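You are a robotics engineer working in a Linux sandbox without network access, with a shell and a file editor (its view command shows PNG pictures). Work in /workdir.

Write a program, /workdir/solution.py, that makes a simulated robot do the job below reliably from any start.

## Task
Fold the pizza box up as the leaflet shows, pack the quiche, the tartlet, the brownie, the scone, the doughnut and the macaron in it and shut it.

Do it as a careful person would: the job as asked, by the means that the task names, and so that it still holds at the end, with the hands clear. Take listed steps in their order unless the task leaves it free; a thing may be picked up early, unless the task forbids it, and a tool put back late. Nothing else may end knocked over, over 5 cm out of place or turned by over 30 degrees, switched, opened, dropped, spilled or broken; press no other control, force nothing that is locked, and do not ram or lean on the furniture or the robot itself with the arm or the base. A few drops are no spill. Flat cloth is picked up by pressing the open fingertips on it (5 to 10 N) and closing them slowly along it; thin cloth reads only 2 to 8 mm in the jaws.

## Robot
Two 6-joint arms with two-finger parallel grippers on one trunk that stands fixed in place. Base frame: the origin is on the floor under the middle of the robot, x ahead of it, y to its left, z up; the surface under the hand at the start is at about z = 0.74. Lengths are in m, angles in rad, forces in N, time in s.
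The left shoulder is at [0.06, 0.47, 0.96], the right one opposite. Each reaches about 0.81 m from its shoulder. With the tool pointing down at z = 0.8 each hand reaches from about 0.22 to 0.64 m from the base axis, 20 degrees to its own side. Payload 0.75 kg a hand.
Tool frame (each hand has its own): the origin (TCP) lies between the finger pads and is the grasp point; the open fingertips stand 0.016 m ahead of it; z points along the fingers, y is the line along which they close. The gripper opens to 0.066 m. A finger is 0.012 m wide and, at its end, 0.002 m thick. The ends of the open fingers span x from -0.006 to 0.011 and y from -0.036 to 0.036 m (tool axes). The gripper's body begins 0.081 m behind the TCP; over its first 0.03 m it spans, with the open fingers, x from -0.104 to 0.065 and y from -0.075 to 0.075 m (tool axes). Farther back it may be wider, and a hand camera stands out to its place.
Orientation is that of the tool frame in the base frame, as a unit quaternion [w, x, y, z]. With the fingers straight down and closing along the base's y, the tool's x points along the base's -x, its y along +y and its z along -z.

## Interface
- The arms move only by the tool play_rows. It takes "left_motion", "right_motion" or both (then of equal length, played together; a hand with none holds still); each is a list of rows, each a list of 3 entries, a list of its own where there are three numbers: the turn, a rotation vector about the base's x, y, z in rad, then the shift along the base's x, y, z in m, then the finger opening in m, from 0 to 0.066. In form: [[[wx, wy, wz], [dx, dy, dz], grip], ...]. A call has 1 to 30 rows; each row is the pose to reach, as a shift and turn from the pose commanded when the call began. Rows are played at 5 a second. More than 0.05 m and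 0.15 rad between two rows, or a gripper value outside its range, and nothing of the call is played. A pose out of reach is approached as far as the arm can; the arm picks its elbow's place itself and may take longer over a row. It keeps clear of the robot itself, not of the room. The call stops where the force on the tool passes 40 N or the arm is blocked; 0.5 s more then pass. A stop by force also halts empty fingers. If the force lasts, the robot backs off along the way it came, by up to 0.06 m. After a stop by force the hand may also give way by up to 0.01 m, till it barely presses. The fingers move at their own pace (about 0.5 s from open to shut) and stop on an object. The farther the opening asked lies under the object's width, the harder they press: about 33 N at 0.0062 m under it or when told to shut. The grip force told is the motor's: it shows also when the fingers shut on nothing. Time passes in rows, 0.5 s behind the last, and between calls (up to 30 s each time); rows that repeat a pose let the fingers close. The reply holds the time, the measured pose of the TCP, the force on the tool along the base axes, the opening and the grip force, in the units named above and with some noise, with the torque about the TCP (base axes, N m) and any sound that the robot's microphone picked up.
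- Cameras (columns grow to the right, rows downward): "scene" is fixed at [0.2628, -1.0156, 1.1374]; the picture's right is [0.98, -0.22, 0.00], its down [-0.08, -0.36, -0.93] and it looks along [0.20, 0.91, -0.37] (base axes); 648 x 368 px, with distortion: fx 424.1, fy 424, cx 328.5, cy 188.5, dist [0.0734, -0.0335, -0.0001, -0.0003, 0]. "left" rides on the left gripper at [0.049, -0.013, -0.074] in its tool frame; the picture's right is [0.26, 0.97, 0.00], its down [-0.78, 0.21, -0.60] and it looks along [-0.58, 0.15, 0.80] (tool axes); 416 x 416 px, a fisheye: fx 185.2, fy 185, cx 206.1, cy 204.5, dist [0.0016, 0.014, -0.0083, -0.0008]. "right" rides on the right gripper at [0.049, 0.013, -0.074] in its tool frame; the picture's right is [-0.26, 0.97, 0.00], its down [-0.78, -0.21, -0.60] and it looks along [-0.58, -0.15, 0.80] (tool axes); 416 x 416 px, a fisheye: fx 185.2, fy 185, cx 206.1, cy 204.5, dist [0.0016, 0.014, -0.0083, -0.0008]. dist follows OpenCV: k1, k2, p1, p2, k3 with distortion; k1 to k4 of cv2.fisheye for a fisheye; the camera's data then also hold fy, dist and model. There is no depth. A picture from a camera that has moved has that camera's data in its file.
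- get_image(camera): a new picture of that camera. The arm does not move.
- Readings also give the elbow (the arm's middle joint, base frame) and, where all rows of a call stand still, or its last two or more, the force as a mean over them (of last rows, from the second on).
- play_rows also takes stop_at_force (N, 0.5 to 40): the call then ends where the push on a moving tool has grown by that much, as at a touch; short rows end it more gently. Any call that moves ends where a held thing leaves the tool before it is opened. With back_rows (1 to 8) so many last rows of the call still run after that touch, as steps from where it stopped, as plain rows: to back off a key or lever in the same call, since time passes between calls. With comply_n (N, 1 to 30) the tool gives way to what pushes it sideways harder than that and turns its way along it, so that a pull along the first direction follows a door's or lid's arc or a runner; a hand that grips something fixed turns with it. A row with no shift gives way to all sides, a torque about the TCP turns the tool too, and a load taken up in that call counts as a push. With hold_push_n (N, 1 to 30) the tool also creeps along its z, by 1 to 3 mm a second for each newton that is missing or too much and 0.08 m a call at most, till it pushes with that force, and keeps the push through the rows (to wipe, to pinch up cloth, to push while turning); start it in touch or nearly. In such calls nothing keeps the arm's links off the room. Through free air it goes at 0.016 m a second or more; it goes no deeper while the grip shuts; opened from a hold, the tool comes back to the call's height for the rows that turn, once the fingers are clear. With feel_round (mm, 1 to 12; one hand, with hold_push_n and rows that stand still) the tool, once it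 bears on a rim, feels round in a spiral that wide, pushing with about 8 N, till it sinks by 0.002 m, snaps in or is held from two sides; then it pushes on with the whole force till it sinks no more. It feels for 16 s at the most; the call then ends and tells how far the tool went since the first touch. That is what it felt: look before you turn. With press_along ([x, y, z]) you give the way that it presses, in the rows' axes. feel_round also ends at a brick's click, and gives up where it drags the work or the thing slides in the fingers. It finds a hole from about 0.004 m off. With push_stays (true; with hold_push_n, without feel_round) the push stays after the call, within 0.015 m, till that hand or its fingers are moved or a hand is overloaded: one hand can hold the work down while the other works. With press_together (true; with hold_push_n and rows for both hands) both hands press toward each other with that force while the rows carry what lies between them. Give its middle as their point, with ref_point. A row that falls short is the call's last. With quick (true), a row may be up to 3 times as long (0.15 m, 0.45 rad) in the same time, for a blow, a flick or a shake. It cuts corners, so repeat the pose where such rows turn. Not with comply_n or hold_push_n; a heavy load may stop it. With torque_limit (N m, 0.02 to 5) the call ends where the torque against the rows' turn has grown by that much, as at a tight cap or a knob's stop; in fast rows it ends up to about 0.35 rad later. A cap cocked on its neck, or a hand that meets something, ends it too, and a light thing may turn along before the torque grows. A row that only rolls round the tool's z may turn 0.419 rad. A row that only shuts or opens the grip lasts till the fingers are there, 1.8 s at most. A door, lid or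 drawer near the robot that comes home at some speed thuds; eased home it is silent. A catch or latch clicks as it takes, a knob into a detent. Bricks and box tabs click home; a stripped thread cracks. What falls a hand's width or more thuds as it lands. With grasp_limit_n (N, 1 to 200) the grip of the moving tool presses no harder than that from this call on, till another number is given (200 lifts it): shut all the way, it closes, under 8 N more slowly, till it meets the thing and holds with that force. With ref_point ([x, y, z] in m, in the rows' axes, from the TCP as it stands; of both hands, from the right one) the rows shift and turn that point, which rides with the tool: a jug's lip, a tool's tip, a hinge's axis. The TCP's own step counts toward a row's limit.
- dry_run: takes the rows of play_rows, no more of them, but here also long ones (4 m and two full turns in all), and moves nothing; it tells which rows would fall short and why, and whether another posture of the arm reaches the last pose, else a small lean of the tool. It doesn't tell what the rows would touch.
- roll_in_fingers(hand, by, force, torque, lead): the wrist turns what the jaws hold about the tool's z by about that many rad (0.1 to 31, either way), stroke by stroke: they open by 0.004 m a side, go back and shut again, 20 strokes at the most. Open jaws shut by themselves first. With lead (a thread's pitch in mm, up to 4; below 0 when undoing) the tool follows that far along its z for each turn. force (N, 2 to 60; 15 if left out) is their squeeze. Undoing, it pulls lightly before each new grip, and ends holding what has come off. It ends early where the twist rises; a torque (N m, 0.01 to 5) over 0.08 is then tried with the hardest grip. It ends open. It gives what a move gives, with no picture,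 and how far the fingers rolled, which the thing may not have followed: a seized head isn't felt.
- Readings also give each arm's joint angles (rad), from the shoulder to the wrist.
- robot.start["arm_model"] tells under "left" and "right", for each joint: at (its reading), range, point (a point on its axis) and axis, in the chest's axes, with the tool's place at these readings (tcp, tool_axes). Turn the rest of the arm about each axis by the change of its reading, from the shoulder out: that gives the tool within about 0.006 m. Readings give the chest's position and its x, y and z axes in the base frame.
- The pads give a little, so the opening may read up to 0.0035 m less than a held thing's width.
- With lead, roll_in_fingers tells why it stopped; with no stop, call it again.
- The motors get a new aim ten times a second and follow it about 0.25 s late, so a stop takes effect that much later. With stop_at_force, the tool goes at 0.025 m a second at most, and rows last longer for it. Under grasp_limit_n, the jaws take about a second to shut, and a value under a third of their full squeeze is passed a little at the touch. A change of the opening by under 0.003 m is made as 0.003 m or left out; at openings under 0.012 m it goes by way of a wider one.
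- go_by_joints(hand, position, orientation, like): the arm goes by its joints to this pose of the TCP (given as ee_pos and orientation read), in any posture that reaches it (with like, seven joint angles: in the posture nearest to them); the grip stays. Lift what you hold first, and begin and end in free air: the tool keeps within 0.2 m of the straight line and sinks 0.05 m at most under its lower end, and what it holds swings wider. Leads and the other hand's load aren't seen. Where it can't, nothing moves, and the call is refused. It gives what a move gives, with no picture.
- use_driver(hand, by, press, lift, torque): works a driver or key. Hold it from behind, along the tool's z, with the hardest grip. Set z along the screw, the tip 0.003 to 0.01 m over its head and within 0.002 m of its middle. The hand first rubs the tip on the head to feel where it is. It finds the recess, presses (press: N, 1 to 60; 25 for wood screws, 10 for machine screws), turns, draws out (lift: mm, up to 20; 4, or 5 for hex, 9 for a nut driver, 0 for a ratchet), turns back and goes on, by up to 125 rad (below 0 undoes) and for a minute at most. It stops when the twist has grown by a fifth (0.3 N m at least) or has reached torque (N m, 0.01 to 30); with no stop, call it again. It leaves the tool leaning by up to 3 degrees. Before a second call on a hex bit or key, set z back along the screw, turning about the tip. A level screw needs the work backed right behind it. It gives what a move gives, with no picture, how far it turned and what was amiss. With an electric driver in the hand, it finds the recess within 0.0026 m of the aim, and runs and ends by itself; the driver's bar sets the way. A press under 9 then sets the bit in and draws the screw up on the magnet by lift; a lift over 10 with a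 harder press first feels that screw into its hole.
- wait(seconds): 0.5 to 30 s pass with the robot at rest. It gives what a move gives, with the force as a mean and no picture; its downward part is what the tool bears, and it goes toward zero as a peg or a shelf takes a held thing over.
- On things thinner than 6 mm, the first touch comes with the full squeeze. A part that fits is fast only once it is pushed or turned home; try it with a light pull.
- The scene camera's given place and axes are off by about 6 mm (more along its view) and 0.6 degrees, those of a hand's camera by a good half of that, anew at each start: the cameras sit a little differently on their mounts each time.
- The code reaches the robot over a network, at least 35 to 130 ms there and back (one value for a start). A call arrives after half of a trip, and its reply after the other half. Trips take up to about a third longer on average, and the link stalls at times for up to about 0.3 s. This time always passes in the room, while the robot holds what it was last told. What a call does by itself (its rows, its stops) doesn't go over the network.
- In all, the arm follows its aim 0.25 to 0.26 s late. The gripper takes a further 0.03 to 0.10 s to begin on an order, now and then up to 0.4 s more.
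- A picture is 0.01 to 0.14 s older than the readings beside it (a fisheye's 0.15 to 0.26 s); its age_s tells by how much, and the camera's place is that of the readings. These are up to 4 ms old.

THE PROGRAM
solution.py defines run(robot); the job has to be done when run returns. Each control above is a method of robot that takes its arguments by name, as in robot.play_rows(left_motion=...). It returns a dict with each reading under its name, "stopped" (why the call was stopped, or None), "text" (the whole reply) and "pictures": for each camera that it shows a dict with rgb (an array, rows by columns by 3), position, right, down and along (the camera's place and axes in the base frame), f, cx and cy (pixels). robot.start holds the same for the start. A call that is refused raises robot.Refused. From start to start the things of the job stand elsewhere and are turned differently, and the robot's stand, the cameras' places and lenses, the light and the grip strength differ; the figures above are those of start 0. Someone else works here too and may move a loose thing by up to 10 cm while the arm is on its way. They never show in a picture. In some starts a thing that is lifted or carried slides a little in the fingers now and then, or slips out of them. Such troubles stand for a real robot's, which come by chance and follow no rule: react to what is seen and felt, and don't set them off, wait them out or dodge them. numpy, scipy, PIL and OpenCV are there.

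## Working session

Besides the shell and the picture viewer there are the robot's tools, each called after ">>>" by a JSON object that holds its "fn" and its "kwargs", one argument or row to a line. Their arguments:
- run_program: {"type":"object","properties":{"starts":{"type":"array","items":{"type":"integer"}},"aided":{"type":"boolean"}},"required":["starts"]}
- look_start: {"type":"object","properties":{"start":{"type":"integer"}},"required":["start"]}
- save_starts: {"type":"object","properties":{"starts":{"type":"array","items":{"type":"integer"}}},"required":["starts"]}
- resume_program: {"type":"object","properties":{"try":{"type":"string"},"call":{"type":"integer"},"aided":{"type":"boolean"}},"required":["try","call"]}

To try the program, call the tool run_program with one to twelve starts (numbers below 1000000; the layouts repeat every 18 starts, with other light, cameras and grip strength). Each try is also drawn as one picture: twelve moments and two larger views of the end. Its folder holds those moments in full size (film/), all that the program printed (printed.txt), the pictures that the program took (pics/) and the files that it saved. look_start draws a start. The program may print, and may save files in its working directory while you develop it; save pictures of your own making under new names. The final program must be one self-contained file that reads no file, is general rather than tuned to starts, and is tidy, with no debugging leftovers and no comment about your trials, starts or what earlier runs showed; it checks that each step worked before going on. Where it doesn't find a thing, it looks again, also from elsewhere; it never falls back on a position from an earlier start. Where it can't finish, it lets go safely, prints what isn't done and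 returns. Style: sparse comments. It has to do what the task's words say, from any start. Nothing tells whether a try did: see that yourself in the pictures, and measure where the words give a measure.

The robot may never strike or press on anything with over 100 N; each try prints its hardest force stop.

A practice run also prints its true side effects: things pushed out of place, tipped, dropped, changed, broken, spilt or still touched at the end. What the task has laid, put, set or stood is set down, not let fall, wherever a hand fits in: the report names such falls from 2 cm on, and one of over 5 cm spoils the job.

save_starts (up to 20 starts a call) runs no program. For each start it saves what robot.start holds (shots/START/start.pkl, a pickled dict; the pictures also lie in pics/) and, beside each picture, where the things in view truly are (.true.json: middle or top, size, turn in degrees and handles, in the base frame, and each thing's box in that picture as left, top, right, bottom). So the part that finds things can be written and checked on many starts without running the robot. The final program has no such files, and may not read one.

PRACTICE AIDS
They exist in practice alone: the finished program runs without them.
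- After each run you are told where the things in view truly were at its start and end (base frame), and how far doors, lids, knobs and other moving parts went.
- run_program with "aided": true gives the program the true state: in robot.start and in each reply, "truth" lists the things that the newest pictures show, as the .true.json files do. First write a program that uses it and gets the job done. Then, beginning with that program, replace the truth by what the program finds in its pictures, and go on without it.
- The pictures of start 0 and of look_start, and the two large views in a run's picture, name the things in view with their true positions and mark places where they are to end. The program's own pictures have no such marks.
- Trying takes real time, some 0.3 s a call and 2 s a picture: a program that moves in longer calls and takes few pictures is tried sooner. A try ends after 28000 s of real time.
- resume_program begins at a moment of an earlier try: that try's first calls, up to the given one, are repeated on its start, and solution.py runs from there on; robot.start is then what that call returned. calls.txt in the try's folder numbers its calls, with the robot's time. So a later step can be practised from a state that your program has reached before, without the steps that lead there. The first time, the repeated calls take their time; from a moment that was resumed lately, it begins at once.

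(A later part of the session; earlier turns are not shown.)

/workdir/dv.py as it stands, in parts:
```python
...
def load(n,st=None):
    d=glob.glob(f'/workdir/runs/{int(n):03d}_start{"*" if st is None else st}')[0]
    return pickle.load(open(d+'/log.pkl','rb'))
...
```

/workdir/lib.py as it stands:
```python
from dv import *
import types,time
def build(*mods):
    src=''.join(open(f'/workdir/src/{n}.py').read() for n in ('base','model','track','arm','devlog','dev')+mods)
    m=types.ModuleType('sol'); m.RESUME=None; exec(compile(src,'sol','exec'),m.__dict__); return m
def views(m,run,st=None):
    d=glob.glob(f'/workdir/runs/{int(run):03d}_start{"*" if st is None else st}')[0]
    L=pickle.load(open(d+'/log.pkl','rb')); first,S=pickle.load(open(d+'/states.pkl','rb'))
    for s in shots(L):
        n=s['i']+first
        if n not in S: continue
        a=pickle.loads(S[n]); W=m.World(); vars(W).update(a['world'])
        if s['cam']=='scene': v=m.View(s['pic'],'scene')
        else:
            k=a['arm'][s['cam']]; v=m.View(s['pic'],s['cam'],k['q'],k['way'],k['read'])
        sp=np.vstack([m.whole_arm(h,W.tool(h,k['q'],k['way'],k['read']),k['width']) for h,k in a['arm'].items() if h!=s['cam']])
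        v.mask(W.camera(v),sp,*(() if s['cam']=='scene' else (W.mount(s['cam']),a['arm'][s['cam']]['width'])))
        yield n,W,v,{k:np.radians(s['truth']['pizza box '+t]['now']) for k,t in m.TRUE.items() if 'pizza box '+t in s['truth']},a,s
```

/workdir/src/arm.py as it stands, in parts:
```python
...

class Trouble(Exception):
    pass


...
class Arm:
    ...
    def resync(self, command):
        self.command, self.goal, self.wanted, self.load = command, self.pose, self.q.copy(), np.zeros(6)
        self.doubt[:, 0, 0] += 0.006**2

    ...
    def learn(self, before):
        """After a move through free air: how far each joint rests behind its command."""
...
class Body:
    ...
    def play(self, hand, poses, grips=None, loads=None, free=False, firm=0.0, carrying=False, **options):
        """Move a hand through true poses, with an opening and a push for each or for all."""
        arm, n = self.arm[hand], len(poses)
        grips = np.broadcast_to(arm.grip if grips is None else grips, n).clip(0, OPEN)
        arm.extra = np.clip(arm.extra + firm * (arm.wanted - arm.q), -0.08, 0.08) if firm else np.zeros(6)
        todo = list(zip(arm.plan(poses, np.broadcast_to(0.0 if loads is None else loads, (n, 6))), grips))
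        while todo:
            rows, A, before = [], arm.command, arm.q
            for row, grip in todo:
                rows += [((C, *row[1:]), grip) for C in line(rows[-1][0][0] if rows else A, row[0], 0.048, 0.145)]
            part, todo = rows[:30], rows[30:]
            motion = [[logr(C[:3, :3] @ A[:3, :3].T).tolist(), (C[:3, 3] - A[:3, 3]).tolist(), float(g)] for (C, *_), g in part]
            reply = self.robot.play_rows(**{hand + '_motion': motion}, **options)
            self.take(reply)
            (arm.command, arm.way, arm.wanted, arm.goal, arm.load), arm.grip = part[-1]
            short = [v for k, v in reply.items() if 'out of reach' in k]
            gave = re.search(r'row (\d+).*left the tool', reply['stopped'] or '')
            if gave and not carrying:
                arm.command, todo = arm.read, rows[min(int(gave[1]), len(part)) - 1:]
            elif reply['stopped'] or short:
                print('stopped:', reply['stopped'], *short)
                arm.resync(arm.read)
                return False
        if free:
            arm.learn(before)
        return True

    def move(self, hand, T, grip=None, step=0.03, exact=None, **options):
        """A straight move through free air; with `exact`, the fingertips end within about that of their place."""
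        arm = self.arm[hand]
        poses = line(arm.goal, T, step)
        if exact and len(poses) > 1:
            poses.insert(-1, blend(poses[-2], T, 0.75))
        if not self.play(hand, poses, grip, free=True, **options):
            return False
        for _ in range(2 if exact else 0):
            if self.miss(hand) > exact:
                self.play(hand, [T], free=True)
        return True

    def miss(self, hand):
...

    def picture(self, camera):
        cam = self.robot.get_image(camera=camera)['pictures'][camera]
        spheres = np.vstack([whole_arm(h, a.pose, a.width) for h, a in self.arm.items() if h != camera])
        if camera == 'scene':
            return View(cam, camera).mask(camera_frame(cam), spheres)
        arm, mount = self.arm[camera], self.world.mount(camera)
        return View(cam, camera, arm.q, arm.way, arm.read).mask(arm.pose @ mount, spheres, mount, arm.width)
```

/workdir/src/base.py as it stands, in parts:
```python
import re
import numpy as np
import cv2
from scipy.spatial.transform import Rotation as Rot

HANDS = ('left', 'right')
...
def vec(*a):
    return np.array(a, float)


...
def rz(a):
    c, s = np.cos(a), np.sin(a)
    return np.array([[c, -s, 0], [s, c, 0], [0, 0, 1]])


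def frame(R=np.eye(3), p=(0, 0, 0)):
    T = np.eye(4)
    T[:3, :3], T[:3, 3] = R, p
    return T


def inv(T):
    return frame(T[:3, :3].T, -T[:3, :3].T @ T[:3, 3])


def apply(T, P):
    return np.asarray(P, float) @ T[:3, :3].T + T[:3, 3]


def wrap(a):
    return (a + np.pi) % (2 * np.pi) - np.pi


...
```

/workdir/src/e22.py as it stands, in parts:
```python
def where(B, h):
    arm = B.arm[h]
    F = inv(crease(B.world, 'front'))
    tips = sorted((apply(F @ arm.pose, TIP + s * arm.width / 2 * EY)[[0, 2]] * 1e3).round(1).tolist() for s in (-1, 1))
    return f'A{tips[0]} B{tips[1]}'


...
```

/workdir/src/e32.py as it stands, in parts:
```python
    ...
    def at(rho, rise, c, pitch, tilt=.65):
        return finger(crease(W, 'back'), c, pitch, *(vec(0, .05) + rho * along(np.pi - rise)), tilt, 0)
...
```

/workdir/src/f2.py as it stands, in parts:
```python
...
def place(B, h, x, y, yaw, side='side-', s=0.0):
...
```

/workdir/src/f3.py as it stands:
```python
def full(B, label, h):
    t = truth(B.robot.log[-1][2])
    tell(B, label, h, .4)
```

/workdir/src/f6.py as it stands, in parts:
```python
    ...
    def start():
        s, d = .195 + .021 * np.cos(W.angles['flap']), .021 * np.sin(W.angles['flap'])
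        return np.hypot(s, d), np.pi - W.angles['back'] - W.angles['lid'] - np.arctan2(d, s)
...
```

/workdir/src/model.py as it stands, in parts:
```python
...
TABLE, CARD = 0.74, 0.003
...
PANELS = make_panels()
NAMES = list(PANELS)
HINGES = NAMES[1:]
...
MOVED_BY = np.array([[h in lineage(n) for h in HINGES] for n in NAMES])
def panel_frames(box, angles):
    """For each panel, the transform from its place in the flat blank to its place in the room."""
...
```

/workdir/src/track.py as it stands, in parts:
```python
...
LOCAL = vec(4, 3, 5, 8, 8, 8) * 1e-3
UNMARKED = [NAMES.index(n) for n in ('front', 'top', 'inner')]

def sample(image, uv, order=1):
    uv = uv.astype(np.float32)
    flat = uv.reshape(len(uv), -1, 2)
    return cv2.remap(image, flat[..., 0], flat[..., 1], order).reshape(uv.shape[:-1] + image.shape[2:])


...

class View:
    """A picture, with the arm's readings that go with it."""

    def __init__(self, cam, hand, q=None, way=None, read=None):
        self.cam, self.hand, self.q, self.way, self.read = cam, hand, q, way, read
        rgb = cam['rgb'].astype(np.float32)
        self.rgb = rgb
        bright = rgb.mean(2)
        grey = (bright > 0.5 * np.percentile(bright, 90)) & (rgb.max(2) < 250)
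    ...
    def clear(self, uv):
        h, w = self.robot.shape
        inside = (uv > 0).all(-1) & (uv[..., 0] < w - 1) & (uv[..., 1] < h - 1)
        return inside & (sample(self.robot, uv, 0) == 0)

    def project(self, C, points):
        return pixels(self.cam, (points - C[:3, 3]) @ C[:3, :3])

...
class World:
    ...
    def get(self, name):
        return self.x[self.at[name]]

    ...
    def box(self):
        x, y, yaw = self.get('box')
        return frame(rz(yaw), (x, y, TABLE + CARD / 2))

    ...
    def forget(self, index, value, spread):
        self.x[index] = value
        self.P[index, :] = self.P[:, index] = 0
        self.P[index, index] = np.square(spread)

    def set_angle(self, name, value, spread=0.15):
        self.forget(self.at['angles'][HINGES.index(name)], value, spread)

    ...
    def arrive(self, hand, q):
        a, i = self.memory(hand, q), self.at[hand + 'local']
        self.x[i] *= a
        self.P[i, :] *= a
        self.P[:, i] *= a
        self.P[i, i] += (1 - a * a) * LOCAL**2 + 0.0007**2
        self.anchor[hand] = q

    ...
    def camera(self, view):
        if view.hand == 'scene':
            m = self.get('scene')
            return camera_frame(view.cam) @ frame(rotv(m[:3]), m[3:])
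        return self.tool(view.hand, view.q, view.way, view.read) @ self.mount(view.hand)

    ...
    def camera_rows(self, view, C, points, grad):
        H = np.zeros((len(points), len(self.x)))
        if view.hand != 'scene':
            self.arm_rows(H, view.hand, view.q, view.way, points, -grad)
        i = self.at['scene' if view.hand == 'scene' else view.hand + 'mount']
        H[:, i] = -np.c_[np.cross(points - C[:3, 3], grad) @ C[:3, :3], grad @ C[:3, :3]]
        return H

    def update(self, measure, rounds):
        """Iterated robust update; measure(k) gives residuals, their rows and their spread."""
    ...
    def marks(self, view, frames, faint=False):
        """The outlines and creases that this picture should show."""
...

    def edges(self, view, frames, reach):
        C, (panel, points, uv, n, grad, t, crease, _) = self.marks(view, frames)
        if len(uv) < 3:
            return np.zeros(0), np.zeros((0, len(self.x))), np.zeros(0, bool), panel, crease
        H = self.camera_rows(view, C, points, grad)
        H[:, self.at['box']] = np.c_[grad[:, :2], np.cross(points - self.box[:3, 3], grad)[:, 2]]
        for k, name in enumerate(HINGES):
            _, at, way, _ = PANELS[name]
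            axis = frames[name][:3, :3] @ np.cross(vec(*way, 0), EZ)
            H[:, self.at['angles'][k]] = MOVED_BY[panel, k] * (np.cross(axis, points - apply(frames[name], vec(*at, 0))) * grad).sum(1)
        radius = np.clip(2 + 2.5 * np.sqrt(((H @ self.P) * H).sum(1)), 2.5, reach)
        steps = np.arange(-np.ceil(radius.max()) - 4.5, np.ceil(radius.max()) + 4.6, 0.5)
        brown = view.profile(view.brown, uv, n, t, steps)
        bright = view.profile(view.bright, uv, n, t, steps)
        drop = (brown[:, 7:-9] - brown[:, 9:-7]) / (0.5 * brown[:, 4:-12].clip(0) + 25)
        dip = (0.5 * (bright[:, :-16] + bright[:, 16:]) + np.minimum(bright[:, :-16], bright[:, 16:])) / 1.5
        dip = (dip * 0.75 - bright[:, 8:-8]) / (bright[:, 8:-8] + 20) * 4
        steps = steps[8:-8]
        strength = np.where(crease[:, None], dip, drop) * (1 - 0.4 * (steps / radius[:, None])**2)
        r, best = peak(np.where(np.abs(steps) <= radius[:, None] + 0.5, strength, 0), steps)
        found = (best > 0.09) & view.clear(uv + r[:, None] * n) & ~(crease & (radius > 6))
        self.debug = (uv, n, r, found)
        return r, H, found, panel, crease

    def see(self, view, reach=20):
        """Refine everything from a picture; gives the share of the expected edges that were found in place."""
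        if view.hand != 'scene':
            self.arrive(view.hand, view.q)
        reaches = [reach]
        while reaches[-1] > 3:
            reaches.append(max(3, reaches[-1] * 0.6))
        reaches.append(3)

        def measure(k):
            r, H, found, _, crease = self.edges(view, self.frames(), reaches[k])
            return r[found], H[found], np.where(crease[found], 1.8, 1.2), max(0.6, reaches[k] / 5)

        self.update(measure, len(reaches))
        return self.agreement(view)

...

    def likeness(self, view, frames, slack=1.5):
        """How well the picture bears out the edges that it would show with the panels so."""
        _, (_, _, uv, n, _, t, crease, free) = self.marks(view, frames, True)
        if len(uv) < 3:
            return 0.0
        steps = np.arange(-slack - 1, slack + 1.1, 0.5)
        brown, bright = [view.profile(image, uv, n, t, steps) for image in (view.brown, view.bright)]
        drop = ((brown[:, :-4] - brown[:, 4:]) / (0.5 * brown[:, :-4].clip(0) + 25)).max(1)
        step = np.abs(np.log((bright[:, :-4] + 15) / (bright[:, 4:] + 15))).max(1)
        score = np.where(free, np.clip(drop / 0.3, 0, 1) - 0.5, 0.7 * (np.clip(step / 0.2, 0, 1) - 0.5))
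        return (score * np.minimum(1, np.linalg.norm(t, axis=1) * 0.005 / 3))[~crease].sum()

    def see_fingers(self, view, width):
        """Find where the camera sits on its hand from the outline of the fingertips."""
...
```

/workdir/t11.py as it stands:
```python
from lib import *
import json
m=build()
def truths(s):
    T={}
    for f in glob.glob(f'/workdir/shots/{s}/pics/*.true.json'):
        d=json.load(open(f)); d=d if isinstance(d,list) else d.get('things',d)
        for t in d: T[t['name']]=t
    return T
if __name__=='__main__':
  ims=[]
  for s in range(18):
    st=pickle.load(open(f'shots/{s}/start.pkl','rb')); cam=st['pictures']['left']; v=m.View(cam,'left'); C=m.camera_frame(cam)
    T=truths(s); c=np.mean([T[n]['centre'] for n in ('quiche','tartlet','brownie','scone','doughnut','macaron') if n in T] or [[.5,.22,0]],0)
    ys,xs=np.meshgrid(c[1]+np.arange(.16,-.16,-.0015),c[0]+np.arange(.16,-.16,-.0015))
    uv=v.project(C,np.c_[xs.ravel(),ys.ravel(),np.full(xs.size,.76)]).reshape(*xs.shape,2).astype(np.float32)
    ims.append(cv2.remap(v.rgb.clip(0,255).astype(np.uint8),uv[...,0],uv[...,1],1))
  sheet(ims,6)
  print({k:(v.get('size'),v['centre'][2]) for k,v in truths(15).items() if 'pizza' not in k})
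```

```bash
cd /workdir; python3 - <<'EOF'
s=open('src/track.py').read()
s=s.replace("""    def edges(self, view, frames, reach):
        C, (panel, points, uv, n, grad, t, crease, _) = self.marks(view, frames)
""","""    def edges(self, view, frames, reach):
        C, (panel, points, uv, n, grad, t, crease, _) = self.marks(view, frames)
""")
s=s.replace("""        self.debug = (uv, n, r, found)
""","""        self.debug = (uv, n, r, found)  #dev
""")
old=s[s.index("    def see(self, view, reach=20):"):s.index("    def likeness(")]
new='''    def see(self, view, reach=20, unsure=()):
        """Refine everything from a picture, leaving out the panels that hang on the creases `unsure`."""
        reaches = [reach]
        while reaches[-1] > 3:
            reaches.append(max(3, reaches[-1] * 0.6))
        reaches.append(3)
        steady = ~MOVED_BY[:, [HINGES.index(n) for n in unsure]].any(1)

        def measure(k):
            r, H, found, panel, crease = self.edges(view, self.frames(), reaches[k])
            found &= steady[panel]
            return r[found], H[found], np.where(crease[found], 1.8, 1.2), max(0.6, reaches[k] / 5)

        self.update(measure, len(reaches))

    def agreement(self, view):
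        """The share of the expected edges that lie where they should."""
        r, _, found, _, crease = self.edges(view, self.frames(), 3)
        return (found & ~crease & (np.abs(r) < 1.5)).sum() / ((~crease).sum() + 8)

    def search(self, view, guesses):
        """Try the creases `guesses` (name: angle, spread) at all likely angles and keep the best."""
        names = list(guesses)
        mean, spread = np.array(list(guesses.values())).T
        ways = list(np.eye(len(names)))
        ways += [ways[i] - ways[j] for j, n in enumerate(names) for i, m in enumerate(names) if PANELS[n][0] == m]
        scores = {}

        def rate(angles):
            key = tuple(np.round(angles, 3))
            if key not in scores:
                scores[key] = self.likeness(view, self.frames(**dict(zip(names, angles)))) - 0.5 * (((angles - mean) / spread)**2).sum()
            return scores[key]

        best = mean
        for way in ways * min(2, len(names)):
            trials = [best + way * k * 0.06 for k in range(-30, 31)]
            best = max((a for a in trials if (a > -0.05).all() and (np.abs(a - mean) <= 3 * spread).all()), key=rate, default=best)
        for name, angle, s in zip(names, best, spread):
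            self.set_angle(name, angle, min(s, 0.05))

    def fit(self, view, guesses, span=0.0):
        """Fit the box to a picture; with `span`, it may have been moved that far."""
        for name, (angle, _) in guesses.items():
            self.set_angle(name, angle, 0.01)
        if span:
            self.locate([view], span)
        if guesses:
            before = self.x.copy(), self.P.copy()
            self.see(view, unsure=guesses)
            self.search(view, guesses)
            self.P = np.where(np.isin(np.arange(len(self.x)), self.at['angles'])[:, None] * np.eye(len(self.x)), self.P, before[1])
            self.see(view, 7)
        else:
            self.see(view)
        return self.agreement(view)

    def locate(self, views, span):
        """Find the box roughly from its brown outline, within `span` of where it was."""
        x, y, yaw = self.get('box')

        def outline(eye, turn):
            frames = panel_frames(frame(rz(turn), self.box[:3, 3]), self.angles)
            corners = [apply(frames[n], np.c_[PANELS[n][3], np.zeros(len(PANELS[n][3]))]) for n in NAMES]
            return [eye[:2] + (c - eye)[:, :2] * ((eye[2] - TABLE) / (eye[2] - c[:, 2:]).clip(0.05)) - (x, y) for c in corners]

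        clues = [(brownness(v, self.camera(v), TABLE), partial(outline, self.camera(v)[:3, 3])) for v in views]
        turns = yaw + np.arange(-span, span + 1e-6, 0.01) * 4
        self.forget(self.at['box'], match(clues, turns, (x, y), span), (0.008, 0.008, 0.035))

'''
s=s.replace(old,new)
s=s.replace('''class View:''','''def lay(view, C, image, grid, z):
    """An image laid on a level plane, and which of its cells are in sight."""
    points = np.c_[grid.reshape(-1, 2), np.full(grid[..., 0].size, z)]
    uv = view.project(C, points).reshape(grid.shape)
    ahead = (points - C[:3, 3]) @ C[:3, 2] > 0.3 * np.linalg.norm(points - C[:3, 3], axis=1)
    return sample(image, uv), view.clear(uv) & ahead.reshape(grid.shape[:2])


def brownness(view, C, z):
    chroma, seen = lay(view, C, view.chroma, GROUND, z)
    return (np.clip((chroma - 0.09) / 0.05, -1, 1) * seen).astype(np.float32)


def match(clues, turns, near, span):
    """The place and turn at which outlines fit maps of the table best."""
    best, n = (-np.inf,), 125
    for turn in turns:
        score = np.where(np.abs(GROUND - near).max(2) > span, -np.inf, 0)
        for evidence, outline in clues:
            inside = np.zeros((2 * n + 1, 2 * n + 1), np.float32)
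            for shape in outline(turn):
                cv2.fillConvexPoly(inside, np.round(shape / CELL + n).astype(np.int32), 1)
            kernel = 2 * inside - 0.7 * cv2.erode(inside, np.ones((9, 9))) - cv2.dilate(inside, np.ones((9, 9)))
            score = score + cv2.filter2D(evidence, -1, kernel, borderType=cv2.BORDER_CONSTANT)
        best = max(best, (score.max(), *GROUND.reshape(-1, 2)[score.argmax()], turn))
    return best[1:]


class View:''',1)
s=s.replace("UNMARKED =","CELL = 0.004\nGROUND = np.stack(np.meshgrid(np.arange(0.1, 0.85, CELL), np.arange(-0.8, 0.6, CELL)), -1)\nUNMARKED =",1)
open('src/track.py','w').write(s)
b=open('src/base.py').read()
b=b.replace("import re\n","import re\nfrom functools import partial\nfrom itertools import product\n\n",1)
open('src/base.py','w').write(b)
EOF
cat > src/food.py <<'EOF'


BOARD = np.array([(.08, -.125), (.08, .125), (-.08, .125), (-.08, -.125)])
BOARD_TOP = TABLE + 0.01
# Colours as (log red/green, log green/blue).
COLOURS = {'grey': (0, 0), 'wood': (.19, .28), 'yellow': (.25, .76), 'orange': (.45, .62), 'dark': (.39, .18),
           'pink': (.42, -.17), 'green': (-.22, .55)}
# Radius, height, the colours of the middle and those of the rim.
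PASTRIES = {'quiche': (.025, .019, 'yellow', 'yellow orange'), 'tartlet': (.025, .019, 'dark', 'yellow orange'),
            'brownie': (.023, .021, 'dark', 'dark'), 'scone': (.023, .026, 'orange', 'orange yellow'),
            'doughnut': (.026, .022, 'pink dark', 'pink'), 'macaron': (.022, .022, 'green', 'green')}


def find_board(world, views):
    """The board's pose, from the wood that is not the blank."""
    blank = np.zeros(GROUND.shape[:2], np.uint8)
    for _, _, _, shape in PANELS.values():
        corners = apply(world.box, np.c_[shape, np.zeros(len(shape))])[:, :2]
        cv2.fillConvexPoly(blank, np.round((corners - GROUND[0, 0]) / CELL).astype(np.int32), 1)
    free = cv2.dilate(blank, np.ones((5, 5))) == 0
    clues = [(brownness(v, world.camera(v), BOARD_TOP) * free, lambda turn: [BOARD @ rz(turn)[:2, :2].T]) for v in views]
    x, y, turn = match(clues, np.arange(0, np.pi, 0.04), (0.52, 0.22), 0.2)
    return frame(rz(turn), (x, y, BOARD_TOP))


def find_pastry(view, C, name, near, span, floor):
    """How sure, where and how turned a pastry is seen, standing at the height `floor`; None if it isn't seen."""
    radius, height, middle, rim = PASTRIES[name]
    cell = 0.0015
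    steps = np.arange(-span - 0.04, span + 0.04, cell)
    grid = np.stack(np.meshgrid(steps, steps), -1) + near
    rgb, seen = lay(view, C, view.rgb, grid, floor + 0.8 * height)
    hue = -np.diff(np.log(rgb + 6), axis=2)
    nearest = np.argmin([np.linalg.norm((hue - c) * (1.4, 1), axis=2) for c in COLOURS.values()], 0)
    x, y = np.meshgrid(*[np.arange(-27, 28) * cell] * 2)
    r = np.hypot(x, y) / radius

    def coloured(names):
        return np.isin(nearest, [list(COLOURS).index(n) for n in names.split()]) & seen

    def share(where, kernel):
        return cv2.filter2D(where.astype(np.float32), -1, kernel / kernel.sum(), borderType=cv2.BORDER_CONSTANT).clip(0)

    whole = coloured(middle + ' ' + rim)
    score = np.sqrt(share(coloured(middle), r < 0.55) * share(coloured(rim), (r > 0.6) & (r < 0.95)))
    score -= 0.7 * share(whole, (r > 1.25) & (r < 1.6))
    k = np.unravel_index(score.argmax(), score.shape)
    if score[k] < 0.4:
        return None
    body = np.where(seen, whole, 0.5)
    best = (-np.inf,)
    for turn in np.arange(0, np.pi, 0.06) if name == 'brownie' else [0.0]:
        a, b = x * np.cos(turn) + y * np.sin(turn), y * np.cos(turn) - x * np.sin(turn)
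        size = np.maximum(np.abs(a) / 0.023, np.abs(b) / 0.02) if name == 'brownie' else r
        fits = cv2.GaussianBlur(share(body, size < 1) - 0.6 * share(body, (size > 1) & (size < 1.3)), (0, 0), 1.2)
        fits[np.linalg.norm(grid - grid[k], axis=2) > 0.012] = -1
        best = max(best, (fits.max(), *grid.reshape(-1, 2)[fits.argmax()], turn))
    return score[k], vec(*best[1:3], floor), best[3]
EOF
sed -i "s/('base','model','track','arm','devlog','dev')/('base','model','track','food','arm','devlog','dev')/" lib.py
cat > t13.py <<'EOF'
from t11 import *
for s in range(18):
    st=pickle.load(open(f'shots/{s}/start.pkl','rb')); T=truths(s); t0=time.time()
    R=types.SimpleNamespace(start=st); B=m.Body(R); W=B.world
    V={c:B.view(st['pictures'][c],c) for c in ('scene','left','right')}
    for h in m.HANDS: W.see_fingers(V[h],B.arm[h].width)
    W.forget(W.at['box'],(.42,-.18,0),.1)
    W.locate(list(V.values()),.22)
    b=T['pizza box']; tr=np.r_[b['centre'][:2],m.wrap(np.radians(b['yaw']-180))]
    e0=(W.get('box')-tr)*[1e3,1e3,57]
    ag=[]
    for c in ('scene','right','left'):
        if c!='scene': W.arrive(c,V[c].q)
        ag.append(W.fit(V[c],{}))
    e1=(W.get('box')-tr)*[1e3,1e3,57]
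    Bd=m.find_board(W,[V['left'],V['scene']])
    N=[n for n in m.PASTRIES if n in T]
    c=np.mean([T[n]['centre'][:2] for n in N],0); yw=np.radians(T[N[0]]['yaw'])
    out=[]
    for n in m.PASTRIES:
        f=m.find_pastry(V['left'],W.camera(V['left']),n,Bd[:2,3],.13,.75)
        out.append('-' if f is None else '%.2f:%.0f'%(f[0],1e3*np.linalg.norm(f[1][:2]-T[n]['centre'][:2]) if n in T else -1)+(n=='brownie')*(' y%.0f'%(57*m.wrap(2*(f[2]-yw))/2)))
    print(s,e0.round(),e1.round(),np.round(ag,2),'board',((Bd[:2,3]-c)*1e3).round(),round(57*m.wrap(2*(np.arctan2(Bd[1,0],Bd[0,0])-yw))/2),*out,'%.1fs'%(time.time()-t0))
EOF
python3 - <<'EOF'
s=open('/workdir/src/arm.py').read()
s=s.replace("""    def picture(self, camera):
        cam = self.robot.get_image(camera=camera)['pictures'][camera]
""","""    def picture(self, camera):
        return self.view(self.robot.get_image(camera=camera)['pictures'][camera], camera)

    def view(self, cam, camera):
""")
open('/workdir/src/arm.py','w').write(s)
EOF
python3 t13.py
```

```text
0 [ 5. 11. -1.] [-1. -1. -0.] [0.88 0.93 0.91] board [ -7. -11.] 0 0.57:2 - 0.96:4 y2 0.97:10 0.94:9 1.00:9 2.7s
1 [ 7. 11.  1.] [3. 6. 0.] [0.86 0.87 0.59] board [1. 1.] -1 1.00:4 0.76:8 0.97:2 y0 0.42:75 1.00:4 1.00:4 2.8s
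2 [-3.  1. -1.] [ 1.  1. -0.] [0.9  0.94 0.77] board [ 3. -6.] -1 1.00:6 0.63:4 0.97:9 y86 0.98:4 0.94:4 1.00:4 2.9s
3 [-4. -2.  1.] [-2.  5. -0.] [0.92 0.88 0.84] board [-3.  7.] -3 - 0.77:5 - 0.98:4 0.99:11 1.00:4 2.6s
4 [11.  1.  0.] [ 6.  1. -0.] [0.83 0.94 0.77] board [1. 1.] 2 0.98:0 0.50:6 0.99:5 y89 0.97:3 0.98:1 1.00:2 2.8s
5 [ 9. 11.  0.] [ 5. -4.  0.] [0.9  0.94 0.14] board [ 8. -1.] -10 1.00:44 0.67:56 0.97:42 y-10 0.98:54 0.90:54 0.93:64 2.8s
6 [-1.  4.  0.] [0. 3. 0.] [0.89 0.92 0.79] board [-5. -1.] 1 - - 0.90:4 y3 0.99:8 1.00:6 1.00:5 2.8s
7 [16. 16. -2.] [ 1.  6. -1.] [0.86 0.97 0.9 ] board [-0.  2.] 0 0.98:4 0.69:4 - 0.43:83 - 1.00:5 2.5s
8 [ 1.  7. -1.] [-2. -1. -0.] [0.71 0.97 0.93] board [-6. -2.] -1 1.00:3 0.84:4 0.97:2 y1 0.49:83 1.00:5 1.00:4 2.8s
9 [-14.   0.   1.] [ 6. -7. -1.] [0.87 0.94 0.17] board [11. -9.] 1 0.94:48 0.51:50 0.95:34 y5 0.95:33 - 0.95:17 2.8s
10 [ 3. -3. -0.] [-2. -3.  0.] [0.79 0.81 0.9 ] board [-6. -4.] 1 1.00:8 0.79:7 0.95:8 y1 1.00:7 0.96:10 0.83:6 2.8s
11 [ 2. -9.  1.] [ 7. -3. -0.] [0.86 0.95 0.83] board [ 8. -6.] -1 1.00:10 0.67:10 - 0.99:11 - 0.48:7 2.6s
12 [ 2. 10.  0.] [0. 1. 0.] [0.85 0.93 0.89] board [-2. -2.] 1 1.00:1 0.83:4 0.97:0 y2 1.00:0 1.00:2 1.00:1 2.8s
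13 [-3. -8. -1.] [ 1. -3. -0.] [0.87 0.94 0.85] board [-2. -5.] -2 1.00:4 0.76:2 0.99:6 y0 0.98:7 0.86:3 - 3.0s
14 [-12.  -4.  -2.] [-0. -1.  0.] [0.61 0.94 0.85] board [-2. -3.] 1 1.00:6 0.70:9 0.99:2 y88 1.00:3 1.00:6 1.00:3 3.0s
15 [-5. -4.  0.] [-1. -3. -0.] [0.88 0.92 0.92] board [-2. -4.] -1 1.00:5 0.79:5 0.98:5 y-2 1.00:4 1.00:8 1.00:4 3.1s
16 [  7. -14.   2.] [ 5. -1.  0.] [0.77 0.83 0.86] board [-4.  0.] 0 - - - 0.82:10 0.98:6 1.00:5 2.3s
17 [-18.   0.   0.] [-5.  0.  1.] [0.67 0.94 0.9 ] board [-7. -8.] -2 0.98:10 0.68:9 0.97:12 y0 0.95:8 0.94:16 0.99:10 3.1s
```

```bash
cd /workdir; python3 - <<'EOF'
s=open('src/track.py').read()
old=s[s.index("    def fit(self, view, guesses"):s.index("    def locate(")]
new='''    def fit(self, view, guesses, span=0.0):
        """Fit the box to a picture; with `span`, it may seem that far from its place."""
        for name, (angle, _) in guesses.items():
            self.set_angle(name, angle, 0.01)
        if span:
            self.pull(view, self.locate([view], span))
        if guesses:
            spread = self.P.copy()
            self.see(view, unsure=guesses)
            self.P = spread
            self.search(view, guesses)
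        self.see(view, 7 if guesses else 20)
        return self.agreement(view)

    def pull(self, view, seems):
        """Share out between the box and the camera that the box seems to be at `seems`."""
        local = vec((.1, .1, 0), (-.1, .1, 0), (.1, -.2, 0), (-.1, -.2, 0)).repeat(2, 0)
        grad, spread = np.tile(np.eye(3)[:2], (4, 1)), self.P.copy()
        seen = apply(inv(self.camera(view)) @ frame(rz(seems[2]), (*seems[:2], TABLE)), local)

        def measure(_):
            C, points = self.camera(view), apply(self.box, local)
            H = self.camera_rows(view, C, points, grad)
            H[:, self.at['box']] = np.c_[grad[:, :2], np.cross(points - self.box[:3, 3], grad)[:, 2]]
            return ((apply(C, seen) - points) * grad).sum(1), H, 0.006, 1.0

        self.update(measure, 2)
        self.P = spread

'''
s=s.replace(old,new)
s=s.replace("""        self.forget(self.at['box'], match(clues, turns, (x, y), span), (0.008, 0.008, 0.035))
""","""        return match(clues, turns, (x, y), span)
""")
open('src/track.py','w').write(s)
s=open('src/food.py').read()
s=s.replace("""    score = np.sqrt(share(coloured(middle), r < 0.55) * share(coloured(rim), (r > 0.6) & (r < 0.95)))
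""","""    score = np.sqrt((1.5 * share(coloured(middle), r < 0.55)).clip(0, 1) * share(coloured(rim), (r > 0.6) & (r < 0.95)))
""").replace("score[k] < 0.4","score[k] < 0.58")
open('src/food.py','w').write(s)
s=open('t13.py').read()
s=s.replace("W.locate(list(V.values()),.22)","W.forget(W.at['box'],W.locate(list(V.values()),.22),(.02,.02,.05))").replace("W.fit(V[c],{})","W.fit(V[c],{},.08*(c!='scene'))")
open('t13.py','w').write(s)
s=open('src/arm.py').read()
s=s.replace('''                print('stopped:', reply['stopped'], *short)
                arm.resync(arm.read)
                return False
        if free:
            arm.learn(before)
        return True
''','''                arm.resync(arm.read)
                raise Trouble(reply['stopped'] or short[0])
        if free:
            arm.learn(before)
''')
s=s.replace('''        if not self.play(hand, poses, grip, free=True, **options):
            return False
''','''        self.play(hand, poses, grip, free=True, **options)
''').replace('''                self.play(hand, [T], free=True)
        return True
''','''                self.play(hand, [T], free=True)
''')
s=s.replace('''class Trouble(Exception):
    pass
''','''class Trouble(Exception):
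    """A step went wrong and may be tried again."""
''')
open('src/arm.py','w').write(s)
EOF
python3 t13.py | cut -c1-130
```

```text
0 [ 5. 11. -1.] [-2. -2. -0.] [0.88 0.93 0.91] board [ -7. -11.] 0 0.69:4 - 0.97:5 y2 0.98:10 0.94:10 1.00:9 3.2s
1 [ 7. 11.  1.] [-10.  10.   1.] [0.86 0.87 0.23] board [-19. -15.] -1 1.00:74 0.85:69 0.93:96 y-13 0.59:96 0.90:100 - 3.2s
2 [-3.  1. -1.] [ 2.  0. -0.] [0.9  0.94 0.76] board [ 3. -6.] -1 1.00:7 0.75:5 0.97:9 y86 0.97:5 0.95:4 1.00:4 3.2s
3 [-4. -2.  1.] [-2.  6. -0.] [0.92 0.88 0.83] board [-3.  7.] -3 - 0.89:6 - 0.98:4 1.00:11 1.00:5 2.9s
4 [11.  1.  0.] [ 4.  2. -0.] [0.83 0.94 0.78] board [1. 1.] 2 0.98:2 0.61:7 0.99:3 y89 0.98:1 1.00:3 1.00:2 3.3s
5 [ 9. 11.  0.] [ 7. -7.  0.] [0.89 0.94 0.89] board [ 8. -9.] -1 1.00:12 0.85:10 0.99:12 y0 1.00:13 1.00:8 0.99:9 3.1s
6 [-1.  4.  0.] [1. 3. 0.] [0.89 0.92 0.78] board [-1. -1.] 3 - - 0.90:3 y3 0.99:7 1.00:7 1.00:5 3.3s
7 [16. 16. -2.] [-3.  5. -0.] [0.86 0.96 0.9 ] board [-8. -2.] 0 0.98:10 0.86:7 - - - 1.00:7 3.1s
8 [ 1.  7. -1.] [-1. -2. -0.] [0.71 0.97 0.93] board [-2. -2.] -1 1.00:4 0.93:4 0.97:4 y1 0.61:84 1.00:5 1.00:5 3.5s
9 [-14.   0.   1.] [-3.  1.  0.] [0.87 0.94 0.39] board [15. 19.] -2 0.96:34 0.62:22 0.96:38 y5 0.97:28 - 0.92:33 3.3s
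10 [ 3. -3. -0.] [-3. -3.  0.] [0.79 0.81 0.9 ] board [-6. -4.] 1 1.00:9 0.92:8 0.95:7 y1 1.00:8 0.96:12 0.84:8 3.4s
11 [ 2. -9.  1.] [ 7. -3. -0.] [0.86 0.95 0.83] board [ 8. -6.] -1 1.00:12 0.83:11 - 0.99:13 - 0.58:8 3.2s
12 [ 2. 10.  0.] [ 1. -0.  0.] [0.85 0.92 0.89] board [ 2. -2.] 1 1.00:3 0.94:3 0.97:2 y2 1.00:2 1.00:2 1.00:2 3.6s
13 [-3. -8. -1.] [ 1. -2. -0.] [0.87 0.94 0.85] board [-2. -5.] -2 1.00:5 0.91:1 0.99:6 y0 0.97:8 0.86:4 - 3.4s
14 [-12.  -4.  -2.] [ 2. -1.  0.] [0.61 0.94 0.85] board [-2. -3.] 1 1.00:3 0.83:8 0.99:3 y88 1.00:3 1.00:5 1.00:3 3.5s
15 [-5. -4.  0.] [ 0. -3. -0.] [0.88 0.93 0.92] board [-2. -4.] -1 1.00:5 0.92:5 0.98:5 y-2 1.00:4 1.00:7 1.00:4 3.6s
16 [  7. -14.   2.] [3. 1. 0.] [0.77 0.82 0.86] board [-4.  0.] 0 - - - 0.84:12 0.99:9 1.00:8 3.1s
17 [-18.   0.   0.] [-2. -1.  1.] [0.67 0.94 0.9 ] board [-7. -8.] -2 0.98:10 0.79:8 0.97:9 y0 0.94:5 0.94:13 0.99:8 3.3s
```

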